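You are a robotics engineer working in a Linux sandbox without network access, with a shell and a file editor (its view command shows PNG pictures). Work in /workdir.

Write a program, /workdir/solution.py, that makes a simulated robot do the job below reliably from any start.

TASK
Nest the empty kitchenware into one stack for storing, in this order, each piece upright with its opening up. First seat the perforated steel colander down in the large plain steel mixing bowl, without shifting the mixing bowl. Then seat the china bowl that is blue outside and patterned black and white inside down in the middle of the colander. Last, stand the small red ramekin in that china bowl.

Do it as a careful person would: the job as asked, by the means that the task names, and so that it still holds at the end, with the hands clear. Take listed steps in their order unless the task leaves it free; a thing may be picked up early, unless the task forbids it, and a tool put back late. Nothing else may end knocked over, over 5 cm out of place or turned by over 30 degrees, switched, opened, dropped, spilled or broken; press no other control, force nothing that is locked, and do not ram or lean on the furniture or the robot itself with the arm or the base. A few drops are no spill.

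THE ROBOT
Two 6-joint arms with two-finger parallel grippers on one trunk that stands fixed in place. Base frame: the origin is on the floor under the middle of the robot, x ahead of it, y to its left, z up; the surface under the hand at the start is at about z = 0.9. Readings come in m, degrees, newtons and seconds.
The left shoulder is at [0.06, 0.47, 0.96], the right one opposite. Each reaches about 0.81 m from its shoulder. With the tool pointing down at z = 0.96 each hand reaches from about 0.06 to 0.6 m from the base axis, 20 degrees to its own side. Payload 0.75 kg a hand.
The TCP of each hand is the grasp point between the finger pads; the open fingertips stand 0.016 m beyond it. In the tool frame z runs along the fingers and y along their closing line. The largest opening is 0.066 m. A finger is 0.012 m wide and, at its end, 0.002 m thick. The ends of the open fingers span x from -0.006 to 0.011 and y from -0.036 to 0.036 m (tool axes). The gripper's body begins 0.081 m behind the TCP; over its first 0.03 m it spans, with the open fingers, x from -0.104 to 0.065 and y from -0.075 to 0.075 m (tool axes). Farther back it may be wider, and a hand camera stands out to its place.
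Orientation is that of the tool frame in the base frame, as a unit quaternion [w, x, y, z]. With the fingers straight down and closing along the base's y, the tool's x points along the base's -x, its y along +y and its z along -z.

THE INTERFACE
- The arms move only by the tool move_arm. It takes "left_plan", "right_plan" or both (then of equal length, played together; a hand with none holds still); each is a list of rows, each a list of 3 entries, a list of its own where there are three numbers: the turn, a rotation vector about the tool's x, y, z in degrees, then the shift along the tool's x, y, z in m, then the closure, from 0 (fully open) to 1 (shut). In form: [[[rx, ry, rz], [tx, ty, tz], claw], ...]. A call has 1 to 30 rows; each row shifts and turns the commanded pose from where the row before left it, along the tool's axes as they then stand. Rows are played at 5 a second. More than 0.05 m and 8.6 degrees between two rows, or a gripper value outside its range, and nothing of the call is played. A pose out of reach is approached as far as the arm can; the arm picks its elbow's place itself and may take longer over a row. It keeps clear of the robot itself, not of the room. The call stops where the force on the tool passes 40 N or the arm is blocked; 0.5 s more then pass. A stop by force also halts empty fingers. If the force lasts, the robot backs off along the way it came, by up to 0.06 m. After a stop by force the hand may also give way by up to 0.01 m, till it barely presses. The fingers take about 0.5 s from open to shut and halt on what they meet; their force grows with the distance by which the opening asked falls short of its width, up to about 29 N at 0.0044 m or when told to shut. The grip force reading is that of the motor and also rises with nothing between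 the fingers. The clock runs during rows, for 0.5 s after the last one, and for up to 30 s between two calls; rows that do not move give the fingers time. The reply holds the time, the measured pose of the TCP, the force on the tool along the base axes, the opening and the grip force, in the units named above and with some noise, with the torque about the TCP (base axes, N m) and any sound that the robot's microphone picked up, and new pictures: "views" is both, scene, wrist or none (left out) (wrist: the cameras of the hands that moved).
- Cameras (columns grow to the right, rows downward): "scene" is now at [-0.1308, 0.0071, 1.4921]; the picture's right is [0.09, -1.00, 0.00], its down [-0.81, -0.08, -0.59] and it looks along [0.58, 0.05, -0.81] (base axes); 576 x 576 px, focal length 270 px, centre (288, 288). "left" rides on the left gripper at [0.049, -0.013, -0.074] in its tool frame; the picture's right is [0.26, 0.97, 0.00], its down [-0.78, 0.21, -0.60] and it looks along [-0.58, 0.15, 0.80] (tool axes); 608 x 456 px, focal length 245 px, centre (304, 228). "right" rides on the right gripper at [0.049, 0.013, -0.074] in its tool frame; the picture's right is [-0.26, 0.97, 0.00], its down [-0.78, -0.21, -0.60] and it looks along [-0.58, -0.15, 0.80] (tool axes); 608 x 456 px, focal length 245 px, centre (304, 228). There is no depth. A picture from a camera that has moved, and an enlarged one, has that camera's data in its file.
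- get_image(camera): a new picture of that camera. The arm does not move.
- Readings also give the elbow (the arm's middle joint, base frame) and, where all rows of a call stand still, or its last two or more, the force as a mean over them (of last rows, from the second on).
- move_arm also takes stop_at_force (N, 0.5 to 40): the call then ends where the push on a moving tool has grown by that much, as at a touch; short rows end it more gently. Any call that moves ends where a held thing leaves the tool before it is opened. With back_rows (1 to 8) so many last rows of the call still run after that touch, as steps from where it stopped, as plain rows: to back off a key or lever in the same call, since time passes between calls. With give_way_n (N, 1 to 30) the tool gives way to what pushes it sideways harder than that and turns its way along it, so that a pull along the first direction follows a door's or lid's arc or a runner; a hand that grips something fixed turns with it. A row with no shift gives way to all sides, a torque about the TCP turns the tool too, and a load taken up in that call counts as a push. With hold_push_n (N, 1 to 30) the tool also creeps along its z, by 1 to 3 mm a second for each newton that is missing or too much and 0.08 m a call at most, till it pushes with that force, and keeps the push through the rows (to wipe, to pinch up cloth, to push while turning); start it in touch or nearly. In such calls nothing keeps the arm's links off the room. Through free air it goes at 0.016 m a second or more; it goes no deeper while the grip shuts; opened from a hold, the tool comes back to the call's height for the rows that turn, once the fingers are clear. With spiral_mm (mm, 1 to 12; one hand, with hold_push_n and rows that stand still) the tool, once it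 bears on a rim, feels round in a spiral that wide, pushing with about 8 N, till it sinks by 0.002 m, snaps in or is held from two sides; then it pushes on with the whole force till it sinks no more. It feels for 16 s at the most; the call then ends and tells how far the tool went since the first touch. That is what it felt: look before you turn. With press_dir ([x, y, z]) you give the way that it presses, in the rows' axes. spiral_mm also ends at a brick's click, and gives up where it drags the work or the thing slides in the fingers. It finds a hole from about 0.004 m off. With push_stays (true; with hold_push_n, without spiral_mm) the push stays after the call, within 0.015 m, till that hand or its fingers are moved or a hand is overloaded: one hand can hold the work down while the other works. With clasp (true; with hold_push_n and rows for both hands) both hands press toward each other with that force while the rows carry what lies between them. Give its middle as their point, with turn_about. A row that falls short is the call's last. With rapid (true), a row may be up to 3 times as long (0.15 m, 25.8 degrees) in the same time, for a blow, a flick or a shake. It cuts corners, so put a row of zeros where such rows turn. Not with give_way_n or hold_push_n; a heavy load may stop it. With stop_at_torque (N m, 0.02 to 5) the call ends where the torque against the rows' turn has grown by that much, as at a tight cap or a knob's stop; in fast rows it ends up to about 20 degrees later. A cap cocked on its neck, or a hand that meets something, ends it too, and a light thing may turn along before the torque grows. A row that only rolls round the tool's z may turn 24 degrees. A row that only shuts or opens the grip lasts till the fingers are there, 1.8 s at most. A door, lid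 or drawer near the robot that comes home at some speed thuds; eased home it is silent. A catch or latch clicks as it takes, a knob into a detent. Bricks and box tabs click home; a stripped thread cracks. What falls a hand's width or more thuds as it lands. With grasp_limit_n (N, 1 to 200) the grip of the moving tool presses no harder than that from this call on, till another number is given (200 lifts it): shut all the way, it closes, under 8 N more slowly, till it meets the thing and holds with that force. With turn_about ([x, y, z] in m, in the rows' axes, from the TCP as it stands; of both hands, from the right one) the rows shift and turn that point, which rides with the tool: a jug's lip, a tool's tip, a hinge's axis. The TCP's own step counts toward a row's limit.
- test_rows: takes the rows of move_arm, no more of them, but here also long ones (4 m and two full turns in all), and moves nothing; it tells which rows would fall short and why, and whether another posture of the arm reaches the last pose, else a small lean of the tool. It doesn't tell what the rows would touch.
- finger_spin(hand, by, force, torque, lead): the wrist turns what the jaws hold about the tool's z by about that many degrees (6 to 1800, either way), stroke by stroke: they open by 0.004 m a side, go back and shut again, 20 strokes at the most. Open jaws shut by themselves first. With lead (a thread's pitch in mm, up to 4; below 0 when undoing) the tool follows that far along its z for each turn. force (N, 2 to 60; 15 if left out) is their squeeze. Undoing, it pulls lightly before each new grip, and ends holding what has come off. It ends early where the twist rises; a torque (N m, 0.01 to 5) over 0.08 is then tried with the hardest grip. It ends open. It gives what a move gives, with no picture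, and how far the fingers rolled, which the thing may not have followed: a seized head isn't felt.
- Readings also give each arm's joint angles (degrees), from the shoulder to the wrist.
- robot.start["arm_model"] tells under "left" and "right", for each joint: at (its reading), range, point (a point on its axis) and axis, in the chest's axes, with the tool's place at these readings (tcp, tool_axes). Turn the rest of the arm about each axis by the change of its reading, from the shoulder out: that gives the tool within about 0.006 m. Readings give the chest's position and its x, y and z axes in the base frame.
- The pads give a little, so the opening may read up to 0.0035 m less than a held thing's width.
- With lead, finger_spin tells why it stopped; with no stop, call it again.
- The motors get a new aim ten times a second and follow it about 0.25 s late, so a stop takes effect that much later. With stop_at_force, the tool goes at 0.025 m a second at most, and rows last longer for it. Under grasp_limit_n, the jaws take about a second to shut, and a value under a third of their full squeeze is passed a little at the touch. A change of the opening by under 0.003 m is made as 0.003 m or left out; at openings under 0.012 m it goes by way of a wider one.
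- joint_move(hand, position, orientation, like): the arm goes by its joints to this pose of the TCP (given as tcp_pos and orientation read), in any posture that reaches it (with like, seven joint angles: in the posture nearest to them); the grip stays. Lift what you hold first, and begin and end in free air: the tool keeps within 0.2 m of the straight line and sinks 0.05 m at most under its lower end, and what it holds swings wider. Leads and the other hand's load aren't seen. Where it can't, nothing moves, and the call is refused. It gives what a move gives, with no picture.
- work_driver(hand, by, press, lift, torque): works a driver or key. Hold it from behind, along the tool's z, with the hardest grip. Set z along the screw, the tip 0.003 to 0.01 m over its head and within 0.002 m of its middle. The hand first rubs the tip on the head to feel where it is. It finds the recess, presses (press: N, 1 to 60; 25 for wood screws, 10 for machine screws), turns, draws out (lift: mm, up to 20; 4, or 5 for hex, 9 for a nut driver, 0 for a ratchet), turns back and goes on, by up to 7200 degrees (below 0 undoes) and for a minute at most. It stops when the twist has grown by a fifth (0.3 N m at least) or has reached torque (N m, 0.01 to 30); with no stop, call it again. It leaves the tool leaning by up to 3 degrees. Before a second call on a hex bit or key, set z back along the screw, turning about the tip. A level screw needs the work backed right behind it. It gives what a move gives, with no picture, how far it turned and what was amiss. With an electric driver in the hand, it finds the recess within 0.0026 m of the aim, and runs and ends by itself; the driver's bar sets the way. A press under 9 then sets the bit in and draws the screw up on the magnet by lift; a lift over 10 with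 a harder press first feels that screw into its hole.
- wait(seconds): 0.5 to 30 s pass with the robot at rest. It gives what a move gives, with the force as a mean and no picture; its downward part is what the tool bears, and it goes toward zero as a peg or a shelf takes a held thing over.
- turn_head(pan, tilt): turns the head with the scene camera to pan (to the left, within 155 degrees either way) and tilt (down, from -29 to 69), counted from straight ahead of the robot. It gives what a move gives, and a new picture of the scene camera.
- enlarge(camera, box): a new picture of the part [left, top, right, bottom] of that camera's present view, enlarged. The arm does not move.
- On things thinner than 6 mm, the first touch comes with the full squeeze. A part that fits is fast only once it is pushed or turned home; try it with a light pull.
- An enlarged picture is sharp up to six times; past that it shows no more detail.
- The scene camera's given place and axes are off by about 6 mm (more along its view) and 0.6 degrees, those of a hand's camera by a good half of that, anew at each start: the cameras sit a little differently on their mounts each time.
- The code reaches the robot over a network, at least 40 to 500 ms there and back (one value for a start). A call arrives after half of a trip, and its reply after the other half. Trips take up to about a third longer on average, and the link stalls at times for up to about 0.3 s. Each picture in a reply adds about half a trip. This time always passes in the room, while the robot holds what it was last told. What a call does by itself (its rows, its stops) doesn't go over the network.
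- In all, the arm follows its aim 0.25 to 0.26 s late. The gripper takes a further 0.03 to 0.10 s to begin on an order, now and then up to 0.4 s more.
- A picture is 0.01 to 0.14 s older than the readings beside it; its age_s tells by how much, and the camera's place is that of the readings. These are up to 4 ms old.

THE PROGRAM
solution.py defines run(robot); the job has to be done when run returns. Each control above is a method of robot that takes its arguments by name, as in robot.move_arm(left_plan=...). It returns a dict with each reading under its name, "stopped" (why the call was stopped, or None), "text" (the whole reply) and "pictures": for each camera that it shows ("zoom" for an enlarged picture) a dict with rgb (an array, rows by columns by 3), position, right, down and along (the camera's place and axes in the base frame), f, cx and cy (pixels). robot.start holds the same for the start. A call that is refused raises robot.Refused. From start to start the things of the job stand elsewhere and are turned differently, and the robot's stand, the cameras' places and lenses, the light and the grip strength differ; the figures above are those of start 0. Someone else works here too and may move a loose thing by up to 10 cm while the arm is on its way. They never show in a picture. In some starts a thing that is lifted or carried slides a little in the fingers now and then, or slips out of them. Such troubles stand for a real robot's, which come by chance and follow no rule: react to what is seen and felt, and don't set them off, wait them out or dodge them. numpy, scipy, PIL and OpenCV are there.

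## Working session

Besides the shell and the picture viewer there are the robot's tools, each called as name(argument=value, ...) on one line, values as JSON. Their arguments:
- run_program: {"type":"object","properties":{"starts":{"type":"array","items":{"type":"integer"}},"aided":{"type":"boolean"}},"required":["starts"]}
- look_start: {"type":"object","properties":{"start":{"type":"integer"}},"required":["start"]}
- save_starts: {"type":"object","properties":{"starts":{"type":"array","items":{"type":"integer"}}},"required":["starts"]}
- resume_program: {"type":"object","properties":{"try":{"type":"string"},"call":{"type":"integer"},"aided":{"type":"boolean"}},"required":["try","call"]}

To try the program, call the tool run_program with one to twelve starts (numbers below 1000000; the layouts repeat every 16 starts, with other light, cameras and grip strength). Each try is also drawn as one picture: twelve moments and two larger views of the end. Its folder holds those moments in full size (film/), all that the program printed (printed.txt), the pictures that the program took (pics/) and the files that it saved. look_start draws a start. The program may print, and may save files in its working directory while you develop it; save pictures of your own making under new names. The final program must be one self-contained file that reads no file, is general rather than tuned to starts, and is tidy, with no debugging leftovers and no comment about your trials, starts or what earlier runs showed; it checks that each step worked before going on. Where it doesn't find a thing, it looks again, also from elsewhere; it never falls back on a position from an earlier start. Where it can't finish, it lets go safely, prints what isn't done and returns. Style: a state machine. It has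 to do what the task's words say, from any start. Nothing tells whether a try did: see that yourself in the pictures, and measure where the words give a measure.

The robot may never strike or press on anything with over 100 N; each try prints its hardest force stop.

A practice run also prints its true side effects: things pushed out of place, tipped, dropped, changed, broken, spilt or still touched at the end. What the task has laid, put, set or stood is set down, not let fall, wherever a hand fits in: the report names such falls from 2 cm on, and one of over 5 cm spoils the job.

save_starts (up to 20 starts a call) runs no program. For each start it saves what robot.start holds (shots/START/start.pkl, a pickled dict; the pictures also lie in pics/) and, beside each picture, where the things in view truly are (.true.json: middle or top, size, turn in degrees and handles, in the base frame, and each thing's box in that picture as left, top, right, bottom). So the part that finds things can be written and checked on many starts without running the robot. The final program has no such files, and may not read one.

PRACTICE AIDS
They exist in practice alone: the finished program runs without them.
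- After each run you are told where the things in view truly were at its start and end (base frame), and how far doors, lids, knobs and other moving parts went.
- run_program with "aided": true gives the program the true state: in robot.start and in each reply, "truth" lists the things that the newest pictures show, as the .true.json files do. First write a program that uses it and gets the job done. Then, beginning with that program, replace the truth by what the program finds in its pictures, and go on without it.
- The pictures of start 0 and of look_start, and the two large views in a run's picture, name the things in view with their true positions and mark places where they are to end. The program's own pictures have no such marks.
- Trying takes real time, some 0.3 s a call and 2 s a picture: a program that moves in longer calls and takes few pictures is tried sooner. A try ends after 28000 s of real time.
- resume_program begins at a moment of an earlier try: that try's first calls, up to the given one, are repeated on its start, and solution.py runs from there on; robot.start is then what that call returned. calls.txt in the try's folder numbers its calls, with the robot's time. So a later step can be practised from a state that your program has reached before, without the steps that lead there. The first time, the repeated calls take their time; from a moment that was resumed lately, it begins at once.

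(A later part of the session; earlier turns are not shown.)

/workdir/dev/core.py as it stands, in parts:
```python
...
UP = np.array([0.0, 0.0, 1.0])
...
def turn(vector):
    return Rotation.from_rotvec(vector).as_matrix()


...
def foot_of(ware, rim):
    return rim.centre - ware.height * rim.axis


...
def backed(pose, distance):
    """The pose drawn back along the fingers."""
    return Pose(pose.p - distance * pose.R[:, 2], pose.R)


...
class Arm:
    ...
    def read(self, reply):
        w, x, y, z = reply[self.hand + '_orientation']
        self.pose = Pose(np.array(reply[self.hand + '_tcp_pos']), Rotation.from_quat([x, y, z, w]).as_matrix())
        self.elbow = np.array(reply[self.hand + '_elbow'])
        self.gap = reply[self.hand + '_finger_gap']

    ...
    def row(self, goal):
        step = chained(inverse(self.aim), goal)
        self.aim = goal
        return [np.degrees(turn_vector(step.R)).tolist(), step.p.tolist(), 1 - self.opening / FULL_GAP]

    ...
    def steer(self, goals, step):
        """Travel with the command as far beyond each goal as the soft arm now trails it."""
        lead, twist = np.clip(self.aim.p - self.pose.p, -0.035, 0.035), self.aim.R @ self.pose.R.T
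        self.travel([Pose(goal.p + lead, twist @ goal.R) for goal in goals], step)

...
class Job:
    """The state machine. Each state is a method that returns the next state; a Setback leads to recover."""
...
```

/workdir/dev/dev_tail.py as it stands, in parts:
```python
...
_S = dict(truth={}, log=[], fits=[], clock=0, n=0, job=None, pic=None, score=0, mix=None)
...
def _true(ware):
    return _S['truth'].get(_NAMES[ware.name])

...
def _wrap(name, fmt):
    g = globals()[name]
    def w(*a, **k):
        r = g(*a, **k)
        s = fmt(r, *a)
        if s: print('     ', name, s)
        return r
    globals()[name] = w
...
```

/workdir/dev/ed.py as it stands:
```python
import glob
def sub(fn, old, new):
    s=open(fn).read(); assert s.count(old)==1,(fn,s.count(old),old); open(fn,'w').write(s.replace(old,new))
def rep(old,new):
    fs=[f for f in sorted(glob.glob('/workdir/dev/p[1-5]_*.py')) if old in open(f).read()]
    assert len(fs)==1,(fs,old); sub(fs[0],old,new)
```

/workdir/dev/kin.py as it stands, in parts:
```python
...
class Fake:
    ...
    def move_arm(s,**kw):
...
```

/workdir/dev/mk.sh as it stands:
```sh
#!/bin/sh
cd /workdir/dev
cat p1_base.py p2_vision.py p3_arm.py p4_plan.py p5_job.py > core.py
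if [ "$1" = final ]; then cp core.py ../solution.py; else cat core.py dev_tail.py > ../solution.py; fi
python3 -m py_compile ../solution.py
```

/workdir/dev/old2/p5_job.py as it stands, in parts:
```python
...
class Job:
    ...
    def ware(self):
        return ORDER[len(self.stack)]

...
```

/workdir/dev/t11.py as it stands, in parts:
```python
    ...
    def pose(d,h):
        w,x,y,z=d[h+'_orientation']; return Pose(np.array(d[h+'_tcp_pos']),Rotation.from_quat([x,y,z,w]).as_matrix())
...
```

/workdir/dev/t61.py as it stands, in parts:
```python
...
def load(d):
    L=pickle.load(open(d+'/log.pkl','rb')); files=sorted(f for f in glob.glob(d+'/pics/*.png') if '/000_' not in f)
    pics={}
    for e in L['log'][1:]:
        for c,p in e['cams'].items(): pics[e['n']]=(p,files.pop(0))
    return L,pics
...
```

run_program(starts=[1039,320,321,322,323,324], aided=true)

```text
start 1039: the program ran to its end; ended at 250 s after 141 calls; force stops 0; side effects: none; picture: runs/046_start1039/film.png
truly, at the start (base frame, m): colander middle [0.41, 0.23, 0.962], turned -90.0 degrees; steel mixing bowl middle [0.4, -0.05, 0.962], turned -90.0 degrees; serving bowl middle [0.298, -0.351, 0.937], turned -89.0 degrees; ramekin middle [0.528, -0.313, 0.923], turned 131.0 degrees; hot plate knob middle [0.57, 0.437, 0.942], turned to -90.0 degrees (shut -90.0, open 90.0); tea towel middle [0.365, 0.761, 0.903], its own corners [[0.265, 0.634, 0.901], [0.271, 0.634, 0.903], [0.27, 0.642, 0.904], [0.267, 0.645, 0.907]], 26% lying open; left table drawer middle [0.449, 0.54, 0.765], slid to 0.0 (shut 0.0, open 0.34); saucepan middle [0.664, 0.548, 1.032], turned 142.0 degrees
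truly, at the end (base frame, m): colander middle [0.404, -0.073, 0.974], turned -81.0 degrees; steel mixing bowl middle [0.404, -0.073, 0.962], turned -84.0 degrees; serving bowl middle [0.408, -0.073, 0.971], turned -145.0 degrees; ramekin middle [0.409, -0.073, 0.962], turned 155.0 degrees; pork rind middle [0.555, -0.525, 0.946], turned -73.0 degrees; pork rind middle [0.581, -0.526, 0.957], turned -104.0 degrees; hot plate knob middle [0.57, 0.437, 0.942], turned to -90.0 degrees (shut -90.0, open 90.0); pork rind middle [0.581, -0.535, 0.939], turned -68.0 degrees; pork rind middle [0.604, -0.492, 0.945], turned -147.0 degrees; pork rind middle [0.608, -0.467, 0.948], turned -142.0 degrees; pork rind middle [0.587, -0.567, 0.931], turned -36.0 degrees; pork rind middle [0.6, -0.579, 0.95], turned -49.0 degrees; pork rind middle [0.604, -0.515, 0.933], turned -166.0 degrees; pork rind middle [0.621, -0.543, 0.958], turned 22.0 degrees; pork rind middle [0.613, -0.558, 0.941], turned -25.0 degrees; pork rind middle [0.619, -0.53, 0.941], turned 174.0 degrees
truly, parts that move: hot plate knob turns from -90 (shut) to 90 (open) degrees: -90 at the start, -90 to -90 on the way, -90 at the end; left table drawer slides from 0 (shut) to 340 (open) mm: 0 at the start, 0 to 0 on the way, 0 at the end; blender speed dial turns from -60 (shut) to 60 (open) degrees: -60 at the start, -60 to -60 on the way, -60 at the end; blender pulse button slides from 0 (shut) to 3 (open) mm: -0 at the start, -0 to -0 on the way, -0 at the end; middle table drawer slides from 0 (shut) to 340 (open) mm: 0 at the start, 0 to 0 on the way, 0 at the end; right table drawer slides from 0 (shut) to 340 (open) mm: 0 at the start, 0 to 0 on the way, 0 at the end
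SHALLOW colander 20.4
colander: it has sagged in the fingers
SHALLOW china bowl 14.3
SHALLOW ramekin 13.4
All pieces are nested.

start 320: the program ran to its end; ended at 248 s after 158 calls; force stops 0; side effects: none; picture: runs/046_start320/film.png
truly, at the start (base frame, m): colander middle [0.41, 0.33, 0.962], turned -90.0 degrees; steel mixing bowl middle [0.4, 0.05, 0.962], turned -90.0 degrees; serving bowl middle [0.4, -0.253, 0.937], turned 10.0 degrees; ramekin middle [0.607, -0.244, 0.923], turned -14.0 degrees; pork rind middle [0.555, -0.425, 0.946], turned -72.0 degrees; pork rind middle [0.581, -0.426, 0.957], turned -104.0 degrees; hot plate knob middle [0.57, 0.537, 0.942], turned to -90.0 degrees (shut -90.0, open 90.0); pork rind middle [0.567, -0.41, 0.932], turned -95.0 degrees; pork rind middle [0.581, -0.435, 0.939], turned -68.0 degrees; pork rind middle [0.6, -0.479, 0.95], turned -49.0 degrees; pork rind middle [0.587, -0.467, 0.931], turned -36.0 degrees; pork rind middle [0.586, -0.38, 0.934], turned -150.0 degrees; pork rind middle [0.621, -0.443, 0.958], turned 22.0 degrees; pork rind middle [0.604, -0.391, 0.945], turned -147.0 degrees; pork rind middle [0.614, -0.458, 0.941], turned -25.0 degrees; pork rind middle [0.604, -0.414, 0.933], turned -166.0 degrees
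truly, at the end (base frame, m): colander middle [0.4, 0.049, 0.974], turned -76.0 degrees; steel mixing bowl middle [0.4, 0.048, 0.962], turned -89.0 degrees; serving bowl middle [0.402, 0.053, 0.971], turned -26.0 degrees; ramekin middle [0.401, 0.053, 0.963], turned 9.0 degrees; pork rind middle [0.581, -0.426, 0.957], turned -104.0 degrees; hot plate knob middle [0.57, 0.537, 0.942], turned to -90.0 degrees (shut -90.0, open 90.0); pork rind middle [0.6, -0.479, 0.95], turned -49.0 degrees; pork rind middle [0.587, -0.467, 0.931], turned -36.0 degrees; pork rind middle [0.621, -0.443, 0.958], turned 22.0 degrees; pork rind middle [0.604, -0.391, 0.945], turned -147.0 degrees; pork rind middle [0.614, -0.458, 0.941], turned -25.0 degrees; pork rind middle [0.608, -0.367, 0.948], turned -142.0 degrees; pork rind middle [0.619, -0.43, 0.941], turned 174.0 degrees; large glass bowl middle [0.615, -0.425, 0.938], turned -90.0 degrees; pork rind middle [0.634, -0.478, 0.949], turned -23.0 degrees; pork rind middle [0.638, -0.404, 0.944], turned 141.0 degrees
truly, parts that move: hot plate knob turns from -90 (shut) to 90 (open) degrees: -90 at the start, -90 to -90 on the way, -90 at the end; left table drawer slides from 0 (shut) to 340 (open) mm: 0 at the start, 0 to 0 on the way, 0 at the end; blender speed dial turns from -60 (shut) to 60 (open) degrees: -60 at the start, -60 to -60 on the way, -60 at the end; blender pulse button slides from 0 (shut) to 3 (open) mm: -0 at the start, -0 to -0 on the way, -0 at the end; middle table drawer slides from 0 (shut) to 340 (open) mm: 0 at the start, 0 to 0 on the way, 0 at the end; right table drawer slides from 0 (shut) to 340 (open) mm: 0 at the start, 0 to 0 on the way, 0 at the end
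SHALLOW colander 19.5
colander: a move ended early: stopped in row 9 (left hand): the held thing left the tool; the commanded pose is now the measured one
SHALLOW china bowl 17.7
SHALLOW ramekin 11.6
ramekin: a move ended early: stopped in row 8 (right hand): the held thing left the tool; the commanded pose is now the measured one
All pieces are nested.

start 321: the program ran to its end; ended at 170 s after 120 calls; force stops 0; side effects: none; picture: runs/046_start321/film.png
truly, at the start (base frame, m): colander middle [0.41, 0.23, 0.962], turned -90.0 degrees; steel mixing bowl middle [0.33, -0.093, 0.962], turned -88.0 degrees; serving bowl middle [0.335, -0.44, 0.937], turned 129.0 degrees; ramekin middle [0.558, -0.306, 0.923], turned -91.0 degrees; hot plate knob middle [0.57, 0.437, 0.942], turned to -90.0 degrees (shut -90.0, open 90.0); tea towel middle [0.365, 0.761, 0.903], its own corners [[0.265, 0.634, 0.901], [0.271, 0.634, 0.903], [0.27, 0.642, 0.904], [0.267, 0.645, 0.907]], 26% lying open; left table drawer middle [0.449, 0.54, 0.765], slid to 0.0 (shut 0.0, open 0.34); saucepan middle [0.664, 0.548, 1.032], turned 142.0 degrees
truly, at the end (base frame, m): colander middle [0.331, -0.093, 0.974], turned -87.0 degrees; steel mixing bowl middle [0.33, -0.093, 0.962], turned -89.0 degrees; serving bowl middle [0.332, -0.091, 0.971], turned 87.0 degrees; ramekin middle [0.333, -0.092, 0.962], turned -37.0 degrees; pork rind middle [0.555, -0.525, 0.946], turned -72.0 degrees; pork rind middle [0.581, -0.526, 0.957], turned -104.0 degrees; hot plate knob middle [0.57, 0.437, 0.942], turned to -90.0 degrees (shut -90.0, open 90.0); pork rind middle [0.581, -0.535, 0.939], turned -68.0 degrees; pork rind middle [0.586, -0.48, 0.934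], turned -150.0 degrees; pork rind middle [0.604, -0.491, 0.945], turned -147.0 degrees; pork rind middle [0.608, -0.467, 0.948], turned -142.0 degrees; pork rind middle [0.587, -0.567, 0.931], turned -36.0 degrees; pork rind middle [0.6, -0.579, 0.95], turned -49.0 degrees; pork rind middle [0.604, -0.514, 0.933], turned -166.0 degrees; pork rind middle [0.621, -0.543, 0.958], turned 22.0 degrees; pork rind middle [0.614, -0.558, 0.941], turned -25.0 degrees
truly, parts that move: hot plate knob turns from -90 (shut) to 90 (open) degrees: -90 at the start, -90 to -90 on the way, -90 at the end; left table drawer slides from 0 (shut) to 340 (open) mm: 0 at the start, 0 to 0 on the way, 0 at the end; blender speed dial turns from -60 (shut) to 60 (open) degrees: -60 at the start, -60 to -60 on the way, -60 at the end; blender pulse button slides from 0 (shut) to 3 (open) mm: -0 at the start, -0 to -0 on the way, -0 at the end; middle table drawer slides from 0 (shut) to 340 (open) mm: 0 at the start, 0 to 0 on the way, 0 at the end; right table drawer slides from 0 (shut) to 340 (open) mm: 0 at the start, 0 to 0 on the way, 0 at the end
SHALLOW colander 17.2
SHALLOW china bowl 13.9
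SHALLOW ramekin 13.9
All pieces are nested.

start 322: the program ran to its end; ended at 232 s after 136 calls; force stops 0; side effects: ramekin was let fall 2 cm into its place; picture: runs/046_start322/film.png
truly, at the start (base frame, m): colander middle [0.46, 0.33, 0.962], turned -90.0 degrees; steel mixing bowl middle [0.45, 0.05, 0.962], turned -90.0 degrees; serving bowl middle [0.371, -0.272, 0.937], turned -124.0 degrees; ramekin middle [0.709, -0.175, 0.923], turned -62.0 degrees; pork rind middle [0.605, -0.425, 0.946], turned -72.0 degrees; pork rind middle [0.631, -0.426, 0.957], turned -104.0 degrees; hot plate knob middle [0.62, 0.537, 0.942], turned to -90.0 degrees (shut -90.0, open 90.0); pork rind middle [0.631, -0.435, 0.939], turned -68.0 degrees; pork rind middle [0.65, -0.479, 0.95], turned -49.0 degrees; pork rind middle [0.636, -0.38, 0.934], turned -150.0 degrees; pork rind middle [0.654, -0.391, 0.945], turned -147.0 degrees; pork rind middle [0.671, -0.443, 0.958], turned 22.0 degrees; pork rind middle [0.664, -0.458, 0.941], turned -25.0 degrees; pork rind middle [0.654, -0.414, 0.933], turned -166.0 degrees; pork rind middle [0.658, -0.367, 0.948], turned -142.0 degrees; pork rind middle [0.669, -0.43, 0.941], turned 174.0 degrees
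truly, at the end (base frame, m): colander middle [0.449, 0.05, 0.974], turned -73.0 degrees; steel mixing bowl middle [0.449, 0.049, 0.962], turned -89.0 degrees; serving bowl middle [0.449, 0.049, 0.971], turned 147.0 degrees; ramekin middle [0.45, 0.049, 0.963], turned -31.0 degrees; pork rind middle [0.631, -0.426, 0.957], turned -104.0 degrees; hot plate knob middle [0.62, 0.537, 0.942], turned to -90.0 degrees (shut -90.0, open 90.0); pork rind middle [0.637, -0.467, 0.931], turned -36.0 degrees; pork rind middle [0.65, -0.479, 0.95], turned -49.0 degrees; pork rind middle [0.654, -0.391, 0.945], turned -147.0 degrees; pork rind middle [0.671, -0.443, 0.958], turned 22.0 degrees; pork rind middle [0.658, -0.367, 0.948], turned -142.0 degrees; pork rind middle [0.669, -0.43, 0.941], turned 174.0 degrees; large glass bowl middle [0.665, -0.425, 0.938], turned -90.0 degrees; pork rind middle [0.684, -0.478, 0.949], turned -23.0 degrees; right table drawer middle [0.499, -0.54, 0.765], slid to 0.0 (shut 0.0, open 0.34); pork rind middle [0.688, -0.404, 0.944], turned 141.0 degrees
truly, parts that move: hot plate knob turns from -90 (shut) to 90 (open) degrees: -90 at the start, -90 to -90 on the way, -90 at the end; left table drawer slides from 0 (shut) to 340 (open) mm: 0 at the start, 0 to 0 on the way, 0 at the end; blender speed dial turns from -60 (shut) to 60 (open) degrees: -60 at the start, -60 to -60 on the way, -60 at the end; blender pulse button slides from 0 (shut) to 3 (open) mm: -0 at the start, -0 to -0 on the way, -0 at the end; middle table drawer slides from 0 (shut) to 340 (open) mm: 0 at the start, 0 to 0 on the way, 0 at the end; right table drawer slides from 0 (shut) to 340 (open) mm: 0 at the start, 0 to 0 on the way, 0 at the end
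SHALLOW colander 16.2
SHALLOW china bowl 7.8
china bowl: a move ended early: stopped in row 6 (right hand): the held thing left the tool; the commanded pose is now the measured one
SHALLOW ramekin 3.1
All pieces are nested.

start 323: the program ran to its end; ended at 217 s after 146 calls; force stops 0; side effects: none; picture: runs/046_start323/film.png
truly, at the start (base frame, m): colander middle [0.41, 0.23, 0.962], turned -90.0 degrees; steel mixing bowl middle [0.39, -0.089, 0.962], turned -87.0 degrees; serving bowl middle [0.337, -0.354, 0.937], turned 8.0 degrees; ramekin middle [0.607, -0.339, 0.923], turned -39.0 degrees; hot plate knob middle [0.57, 0.437, 0.942], turned to -90.0 degrees (shut -90.0, open 90.0); tea towel middle [0.365, 0.761, 0.903], its own corners [[0.265, 0.634, 0.901], [0.271, 0.634, 0.903], [0.27, 0.642, 0.904], [0.267, 0.645, 0.907]], 26% lying open; blender pulse button middle [0.603, -0.08, 0.949], slid to -0.0 (shut 0.0, open 0.003); blender lid middle [0.695, -0.049, 1.248], turned 89.0 degrees; clear filler cap middle [0.695, -0.048, 1.245], turned 89.0 degrees; left table drawer middle [0.449, 0.54, 0.765], slid to 0.0 (shut 0.0, open 0.34); blender speed dial middle [0.599, -0.034, 0.948], turned to -60.0 degrees (shut -60.0, open 60.0); blender jar middle [0.695, -0.061, 1.138], turned 89.0 degrees; saucepan middle [0.664, 0.548, 1.032], turned 142.0 degrees
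truly, at the end (base frame, m): colander middle [0.389, -0.087, 0.974], turned -86.0 degrees; steel mixing bowl middle [0.389, -0.087, 0.962], turned -87.0 degrees; serving bowl middle [0.391, -0.082, 0.971], turned 51.0 degrees; ramekin middle [0.39, -0.082, 0.963], turned -8.0 degrees; pork rind middle [0.555, -0.525, 0.946], turned -72.0 degrees; pork rind middle [0.581, -0.526, 0.957], turned -104.0 degrees; hot plate knob middle [0.57, 0.437, 0.942], turned to -90.0 degrees (shut -90.0, open 90.0); pork rind middle [0.581, -0.535, 0.939], turned -68.0 degrees; pork rind middle [0.586, -0.48, 0.934], turned -150.0 degrees; pork rind middle [0.608, -0.467, 0.948], turned -142.0 degrees; pork rind middle [0.604, -0.491, 0.945], turned -147.0 degrees; pork rind middle [0.587, -0.567, 0.931], turned -36.0 degrees; pork rind middle [0.6, -0.579, 0.95], turned -49.0 degrees; pork rind middle [0.604, -0.514, 0.933], turned -166.0 degrees; pork rind middle [0.621, -0.543, 0.958], turned 22.0 degrees; pork rind middle [0.614, -0.558, 0.941], turned -25.0 degrees
truly, parts that move: hot plate knob turns from -90 (shut) to 90 (open) degrees: -90 at the start, -90 to -90 on the way, -90 at the end; blender pulse button slides from 0 (shut) to 3 (open) mm: -0 at the start, -0 to -0 on the way, -0 at the end; left table drawer slides from 0 (shut) to 340 (open) mm: 0 at the start, 0 to 0 on the way, 0 at the end; blender speed dial turns from -60 (shut) to 60 (open) degrees: -60 at the start, -60 to -60 on the way, -60 at the end; middle table drawer slides from 0 (shut) to 340 (open) mm: 0 at the start, 0 to 0 on the way, 0 at the end; right table drawer slides from 0 (shut) to 340 (open) mm: 0 at the start, 0 to 0 on the way, 0 at the end
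SHALLOW colander 14.4
SHALLOW china bowl 15.7
china bowl: a move ended early: stopped in row 9 (right hand): the held thing left the tool; the commanded pose is now the measured one
SHALLOW ramekin 12.1
All pieces are nested.

start 324: the program ran to its end; ended at 161 s after 122 calls; force stops 0; side effects: none; picture: runs/046_start324/film.png
truly, at the start (base frame, m): colander middle [0.424, 0.349, 0.962], turned 7.0 degrees; steel mixing bowl middle [0.37, 0.062, 0.962], turned 178.0 degrees; serving bowl middle [0.34, -0.226, 0.937], turned 39.0 degrees; ramekin middle [0.579, -0.126, 0.923], turned 40.0 degrees; pork rind middle [0.581, -0.376, 0.957], turned -104.0 degrees; pork rind middle [0.6, -0.429, 0.95], turned -49.0 degrees; pork rind middle [0.581, -0.385, 0.939], turned -68.0 degrees; hot plate knob middle [0.57, 0.587, 0.942], turned to -90.0 degrees (shut -90.0, open 90.0); pork rind middle [0.587, -0.417, 0.931], turned -36.0 degrees; pork rind middle [0.614, -0.408, 0.941], turned -25.0 degrees; pork rind middle [0.621, -0.393, 0.958], turned 22.0 degrees; pork rind middle [0.619, -0.38, 0.941], turned 174.0 degrees; pork rind middle [0.634, -0.428, 0.949], turned -23.0 degrees; large glass bowl middle [0.615, -0.375, 0.938], turned -90.0 degrees; pork rind middle [0.608, -0.317, 0.948], turned -142.0 degrees; corn tortilla middle [0.596, -0.601, 0.906], its own corners [[0.543, -0.548, 0.906], [0.543, -0.654, 0.906], [0.649, -0.654, 0.906], [0.649, -0.548, 0.906]], 100% lying open
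truly, at the end (base frame, m): colander middle [0.37, 0.062, 0.974], turned 38.0 degrees; steel mixing bowl middle [0.37, 0.062, 0.962], turned 178.0 degrees; serving bowl middle [0.372, 0.066, 0.971], turned 36.0 degrees; ramekin middle [0.372, 0.066, 0.963], turned 104.0 degrees; pork rind middle [0.581, -0.376, 0.957], turned -104.0 degrees; pork rind middle [0.6, -0.429, 0.95], turned -49.0 degrees; pork rind middle [0.587, -0.417, 0.931], turned -36.0 degrees; hot plate knob middle [0.57, 0.587, 0.942], turned to -90.0 degrees (shut -90.0, open 90.0); pork rind middle [0.621, -0.393, 0.958], turned 22.0 degrees; pork rind middle [0.604, -0.341, 0.945], turned -147.0 degrees; pork rind middle [0.604, -0.364, 0.933], turned -166.0 degrees; pork rind middle [0.619, -0.38, 0.941], turned 174.0 degrees; pork rind middle [0.634, -0.428, 0.949], turned -23.0 degrees; large glass bowl middle [0.615, -0.375, 0.938], turned -90.0 degrees; pork rind middle [0.608, -0.317, 0.948], turned -142.0 degrees; corn tortilla middle [0.596, -0.601, 0.906], its own corners [[0.543, -0.548, 0.906], [0.543, -0.654, 0.906], [0.649, -0.654, 0.906], [0.649, -0.548, 0.906]], 100% lying open
truly, parts that move: hot plate knob turns from -90 (shut) to 90 (open) degrees: -90 at the start, -90 to -90 on the way, -90 at the end; left table drawer slides from 0 (shut) to 340 (open) mm: 0 at the start, 0 to 0 on the way, 0 at the end; blender speed dial turns from -60 (shut) to 60 (open) degrees: -60 at the start, -60 to -60 on the way, -60 at the end; middle table drawer slides from 0 (shut) to 340 (open) mm: 0 at the start, 0 to 0 on the way, 0 at the end; blender pulse button slides from 0 (shut) to 3 (open) mm: -0 at the start, -0 to -0 on the way, -0 at the end; right table drawer slides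 from 0 (shut) to 340 (open) mm: 0 at the start, 0 to 0 on the way, 0 at the end
SHALLOW colander 15.0
SHALLOW china bowl 15.8
SHALLOW ramekin 14.5
All pieces are nested.
```

```bash
cd /workdir && cp dev/solution_v4.py solution.py; for r in runs/046_*; do echo "## $r"; grep -B1 "fit_held" $r/dev.txt | grep -v '^--' | paste - - | awk '{$1=$1};1' | sed -E 's/move=.*true=/ true=/' | cut -c1-120 | grep -E "lift|SAG [1-9]|tilt [12345][0-9]"; done; grep -n "== lift colander" -A32 runs/046_start1039/dev.txt | head -40 | cut -c1-190; grep -n "mix" runs/046_start1039/dev.txt | sed -E 's/move=.*true=/ true=/' | head -20
```

```text
## runs/046_start1039
#19 fit col l s=0.73  true=[ 394. 261. 1062.] tilt 22 fit_held SAG 23
#120 fit ram r s=0.84  true=[ 402. -66. 1113.] tilt 10 fit_held SAG 0
## runs/046_start320
#79 fit chi r s=0.87  true=[ 392. 47. 1120.] tilt 11 fit_held SAG 0
#137 fit ram r s=0.93  true=[ 385. 52. 1122.] tilt 28 fit_held SAG 0
## runs/046_start321
#58 fit chi r s=0.91  true=[ 340. -107. 1122.] tilt 12 fit_held SAG 0
## runs/046_start322
#75 fit chi r s=0.40 FAIL  true=[ 316. -316. 1125.] tilt 17 fit_held SAG 0
#113 fit ram r s=0.68  true=[ 593. -222. 1097.] tilt 15 fit_held SAG 0
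#115 fit ram r s=0.78  true=[ 446. 43. 1118.] tilt 28 fit_held SAG 0
## runs/046_start323
## runs/046_start324
#60 fit chi r s=0.77  true=[ 390. 55. 1115.] tilt 11 fit_held SAG 0
#101 fit ram r s=0.65  true=[ 383. 54. 1113.] tilt 20 fit_held SAG 0
30:== lift colander t=28.9
31-   #18 l t=32.4 p=[ 354.2  336.3 1164.7] lag=[-2.2  1.3 -3.6] F=19 gap=5.5 over=-80 
32-   #19 fit col l s=0.49 move=[-1.2  0.9 -1.2] axis=[-0.5 -1.6] err=[ 14.1 -19.3  47.7] true=[ 394.  261. 1062.] tilt 22
33-   #19 fit col l s=0.73 move=[-0.   1.5  0.1] axis=[  7.5 -21.8] err=[  4.6   7.6 -11. ] true=[ 394.  261. 1062.] tilt 22
34-      fit_held SAG 23
35-colander: it has sagged in the fingers
36-== recover colander t=32.4
37-== put_back colander t=32.4
38-   #20 l t=39.4 p=[ 367.   318.9 1024.9] lag=[ 1.6 -5.4  1.3] F=16 gap=6.2 over=-180 
39-   #21 l t=42.0 p=[ 360.   335.9 1014.1] lag=[ 1.8 -3.7  8.7] F=17 gap=8.1 over=-191 
40-   #22 l t=44.1 p=[ 358.2  338.9 1010.1] lag=[-0.  -0.7  4.7] F=6 gap=22.4 over=-191 
41-   #23 l t=46.0 p=[ 355.7  340.3 1016. ] lag=[-0.1 -2.  -4.9] F=7 gap=22.4 over=-180 
42-   #24 l t=48.0 p=[ 356.   340.5 1016.9] lag=[ 0.2 -1.8 -4. ] F=3 gap=34.6 over=-180 
43-   #25 l t=50.5 p=[ 351.9  347.6 1057.8] lag=[ 1.4 -1.4 -8.2] F=7 gap=34.3 over=-149 
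44-   #26 l t=52.4 p=[ 349.8  347.  1120.9] lag=[-0.9 -0.2 -3.2] F=13 gap=34.3 over=-109 
45-   #27 l t=54.7 p=[ 302.7  470.6 1155.2] lag=[ 2.5  0.7 -4.8] F=7 gap=34.3 over=-43 
46-   #28 r t=57.7 p=[ 299.1 -472.5 1162. ] lag=[-0.9 -2.4  2. ] F=7 gap=66.0 over=-43 
47-== locate colander t=57.7
48-   #30 fit col s s=0.51 move=[-14.2 -13.8   5.9] axis=[-2.5  0.6] err=[ -31.5 -294.3   16. ] true=[415. 229. 962.] tilt 0
49-      speckle 0.012
50-      speckle 0.014
51-      find_handles 75 0.20
52-   #32 fit mix s s=0.61 move=[  3.1 -19.2   0.4] axis=[0.2 0.1] err=[-5.1 -1.   0.9] true=[403. -69. 962.] tilt 0
53-   #34 fit col s s=0.58 move=[ 7.6  3.6 -7.3] axis=[-0.1  0.3] err=[ 2.7 -0.6 -6.8] true=[415. 229. 962.] tilt 0
54-      speckle 0.221
55-      speckle 0.060
56-      find_handles 90 0.77
57-== locate_stack colander t=63.6
58-   #36 fit mix s s=0.61 move=[  3.1 -19.2   0.4] axis=[0.2 0.1] err=[-5.2 -1.1  0.9] true=[403. -69. 962.] tilt 0
59-      plan_pinch left 120 [r 111 d 26 [14. -0.]] gap 0.046 cost 21.6
60-      plan_pinch right -127 [r 112 d 23 [38. -0.]] gap 0.046 cost 53.0
61-== sight_stack colander t=66.4
62-   #37 r t=71.3 p=[ 234.2 -263.6 1301.8] lag=[-3.4 -3.8  1.4] F=13 gap=66.0 over=-25 
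--
73:== lift colander t=82.8
74-   #45 l t=86.5 p=[ 367.3  335.3 1163.6] lag=[ 0.5  1.6 -4.3] F=20 gap=4.3 over=-80 
75-   #46 fit col l s=0.71 move=[ -3.8   0.1 -24.5] axis=[  2. -11.] err=[ 3.7  8.6 -3.7] true=[ 413.  242. 1090.] tilt 9
76-   #46 fit col l s=0.70 move=[-0.5 -5.  28.4] axis=[ -3.9 -11.3] err=[ 11.    7.8 -15.9] true=[ 413.  242. 1090.] tilt 9
77-      fit_held SAG 0
78-== carry colander t=86.5
1:== survey mixing bowl t=0.0
3:   #3 fit mix s s=0.62  true=[400. -50. 962.] tilt 0
6:   #4 fit mix s s=0.60  true=[400. -50. 962.] tilt 0
13:   #8 fit mix s s=0.62  true=[400. -50. 962.] tilt 0
18:   #10 fit mix r s=0.73  true=[400. -50. 962.] tilt 0
19:   #11 fit mix r s=0.75  true=[400. -50. 962.] tilt 0
52:   #32 fit mix s s=0.61  true=[403. -69. 962.] tilt 0
58:   #36 fit mix s s=0.61  true=[403. -69. 962.] tilt 0
63:   #38 fit mix r s=0.75  true=[403. -69. 962.] tilt 0
64:   #39 fit mix r s=0.76  true=[403. -69. 962.] tilt 0
86:   #49 fit mix sr s=0.71  true=[403. -69. 962.] tilt 0
90:   #52 fit mix sr s=0.52  true=[403. -69. 962.] tilt 0
94:   #55 fit mix sr s=0.54  true=[404. -73. 962.] tilt 0
108:   #63 fit mix sr s=0.52  true=[404. -74. 962.] tilt 0
231: END mixing bowl [0.404, -0.073, 0.962] tilt 0 [0.9, 1.025]
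```

```bash
cd /workdir && python3 - <<'E'
import pickle
L=pickle.load(open('runs/046_start1039/log.pkl','rb'))
for e in L['log'][10:33]:
    t={x['name']:x for x in e.get('truth') or []}
    print(e['n'],e['call'],e.get('clock'),*[(k[:9],t[k]['centre'],t[k]['tilt']) for k in('steel mixing bowl','colander') if k in t and e['cams']])
E
ls runs/046_start1039/film; cat dev/exp_pry.py
```

```text
10 get_image None ('steel mix', [0.4, -0.05, 0.962], 0) ('colander', [0.41, 0.23, 0.962], 0)
11 enlarge None ('steel mix', [0.4, -0.05, 0.962], 0) ('colander', [0.41, 0.23, 0.962], 0)
12 move_arm 19.8
13 get_image None ('steel mix', [0.4, -0.05, 0.962], 0) ('colander', [0.41, 0.23, 0.962], 0)
14 move_arm 23.1
15 move_arm 24.7
16 move_arm 26.8
17 move_arm 28.9
18 move_arm 32.4
19 get_image None ('steel mix', [0.4, -0.05, 0.962], 0) ('colander', [0.394, 0.261, 1.062], 22)
20 move_arm 39.4
21 move_arm 42.0
22 move_arm 44.1
23 move_arm 46.0
24 move_arm 48.0
25 move_arm 50.5
26 move_arm 52.4
27 move_arm 54.7
28 move_arm 57.7
29 turn_head 59.1 ('steel mix', [0.403, -0.069, 0.962], 0) ('colander', [0.415, 0.229, 0.962], 0)
30 enlarge None ('steel mix', [0.403, -0.069, 0.962], 0) ('colander', [0.415, 0.229, 0.962], 0)
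31 turn_head 61.4 ('steel mix', [0.403, -0.069, 0.962], 0) ('colander', [0.415, 0.229, 0.962], 0)
32 enlarge None ('steel mix', [0.403, -0.069, 0.962], 0) ('colander', [0.415, 0.229, 0.962], 0)
00_0s.png
01_11s.png
02_39s.png
03_58s.png
04_64s.png
05_86s.png
06_105s.png
07_125s.png
08_153s.png
09_184s.png
10_213s.png
11_250s.png

_carry = Job.carry
def _c(self):
    nxt = None
    if self.ware is CHINA_BOWL and not _S.get('pried'):
        _S['pried'] = True
        self.side = self.seating().side
        self.way_over = swing_over(self.arm, self.ware, self.read_grip, self.seat.centre, self.side, top_of(self.stack))
        self.arm.travel(self.way_over, 0.022)
        arm = self.arm; h = arm.hand + '_plan'
        for lim in (12, 11, 10, 9, 8, 7, 6):
            arm.read(self.robot.move_arm(**{h: [arm.row(arm.aim)] * 3}, grasp_limit_n=lim))
            if arm.gap > 0.013 or arm.gap < 0.001: break
        arm.read(self.robot.move_arm(**{h: [arm.row(arm.aim)] * 2}, grasp_limit_n=14))
        try: self.feel()
        except Setback: _S['restore'] = True; raise
        finally: pass
        self.robot.move_arm(**{h: [arm.row(arm.aim)]}, grasp_limit_n=200)
        return self.lower
    return _carry(self)
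Job.carry = _c
_lg = Job.let_go
def _l(self):
    if _S.pop('restore', None):
        self.robot.move_arm(**{self.arm.hand + '_plan': [self.arm.row(self.arm.aim)]}, grasp_limit_n=200)
    _lg(self)
Job.let_go = _l
```

```bash
cd /workdir/dev && python3 - <<'E'
from ed import rep
rep('''    """Poses from a pinch on a standing piece that tip it over the far edge of its foot, until it hangs at this sag."""
    edge, angles = foot_of(ware, rim) - ware.wall[0][0] * outward, np.radians(np.linspace(0, sag, 5))
    places = [edge + turn(angle * np.cross(outward, UP)) @ (pose.p - edge) for angle in angles]
''','''    """Poses from a pinch on a standing piece that tip it over the far edge of its foot, until it hangs at this sag.

    They are drawn back by as much as its rim tips forward, so that it needs no more room than it had.
    """
    edge, angles = foot_of(ware, rim) - ware.wall[0][0] * outward, np.radians(np.linspace(0, sag, 5))
    tips = [turn(angle * np.cross(outward, UP)) for angle in angles]
    far_rim = rim.centre - ware.radius * outward - edge
    drawn_back = max((far_rim - tip @ far_rim) @ outward for tip in tips)
    places = [edge + drawn_back * outward + tip @ (pose.p - edge) for tip in tips]
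''')
E
cat > exp_sag.py <<'E'

_grasp = Job.grasp
def _g2(self):
    if _S.get('did' + self.ware.name): return _grasp(self)
    _S['did' + self.ware.name] = _S['sag'] = True
    deep = self.arm.pose
    self.arm.steer([backed(deep, np.random.default_rng().uniform(.009, .015))], 0.005)
    r = _grasp(self); self.way_up[0] = deep
    return r
Job.grasp = _g2
_feel = Job.feel
def _f2(self, most):
    if _S.pop('sag', None):
        arm = self.arm; h = arm.hand + '_plan'
        def tilt():
            self.robot.get_image(camera=arm.hand); return _true(self.ware)['tilt']
        t0 = t = tilt(); lim = 200
        for lim in (22, 19, 17, 15, 13, 12, 11, 10, 9, 8, 7, 6):
            if t > 20 or arm.gap < .001: break
            arm.read(self.robot.move_arm(**{h: [arm.row(arm.aim)] * 2}, grasp_limit_n=lim)); t = tilt()
        arm.read(self.robot.move_arm(**{h: [arm.row(arm.aim)] * 2}, grasp_limit_n=min(lim + 4, 200))); _S['restore'] = True
        print('SAGGED', self.ware.name, t0, '->', tilt(), 'at', lim, 'gap', arm.gap)
    return _feel(self, most)
Job.feel = _f2
def _restoring(name):
    g = getattr(Job, name)
    def w(self):
        if _S.pop('restore', None): self.robot.move_arm(**{self.arm.hand + '_plan': [self.arm.row(self.arm.aim)]}, grasp_limit_n=200)
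        return g(self)
    setattr(Job, name, w)
_restoring('let_go'); _restoring('carry')
_wrap('fit_held', lambda r, *a: f'SAG {r[1]:.0f}')
_np = Job.next_piece
def _n2(self):
    if len(self.stack) > 2 or self.setbacks > 4: return None
    return _np(self)
Job.next_piece = _n2
E
./mk.sh; cat core.py dev_tail.py exp_sag.py > ../solution.py; python3 -m py_compile ../solution.py
```

```text
(no output)
```

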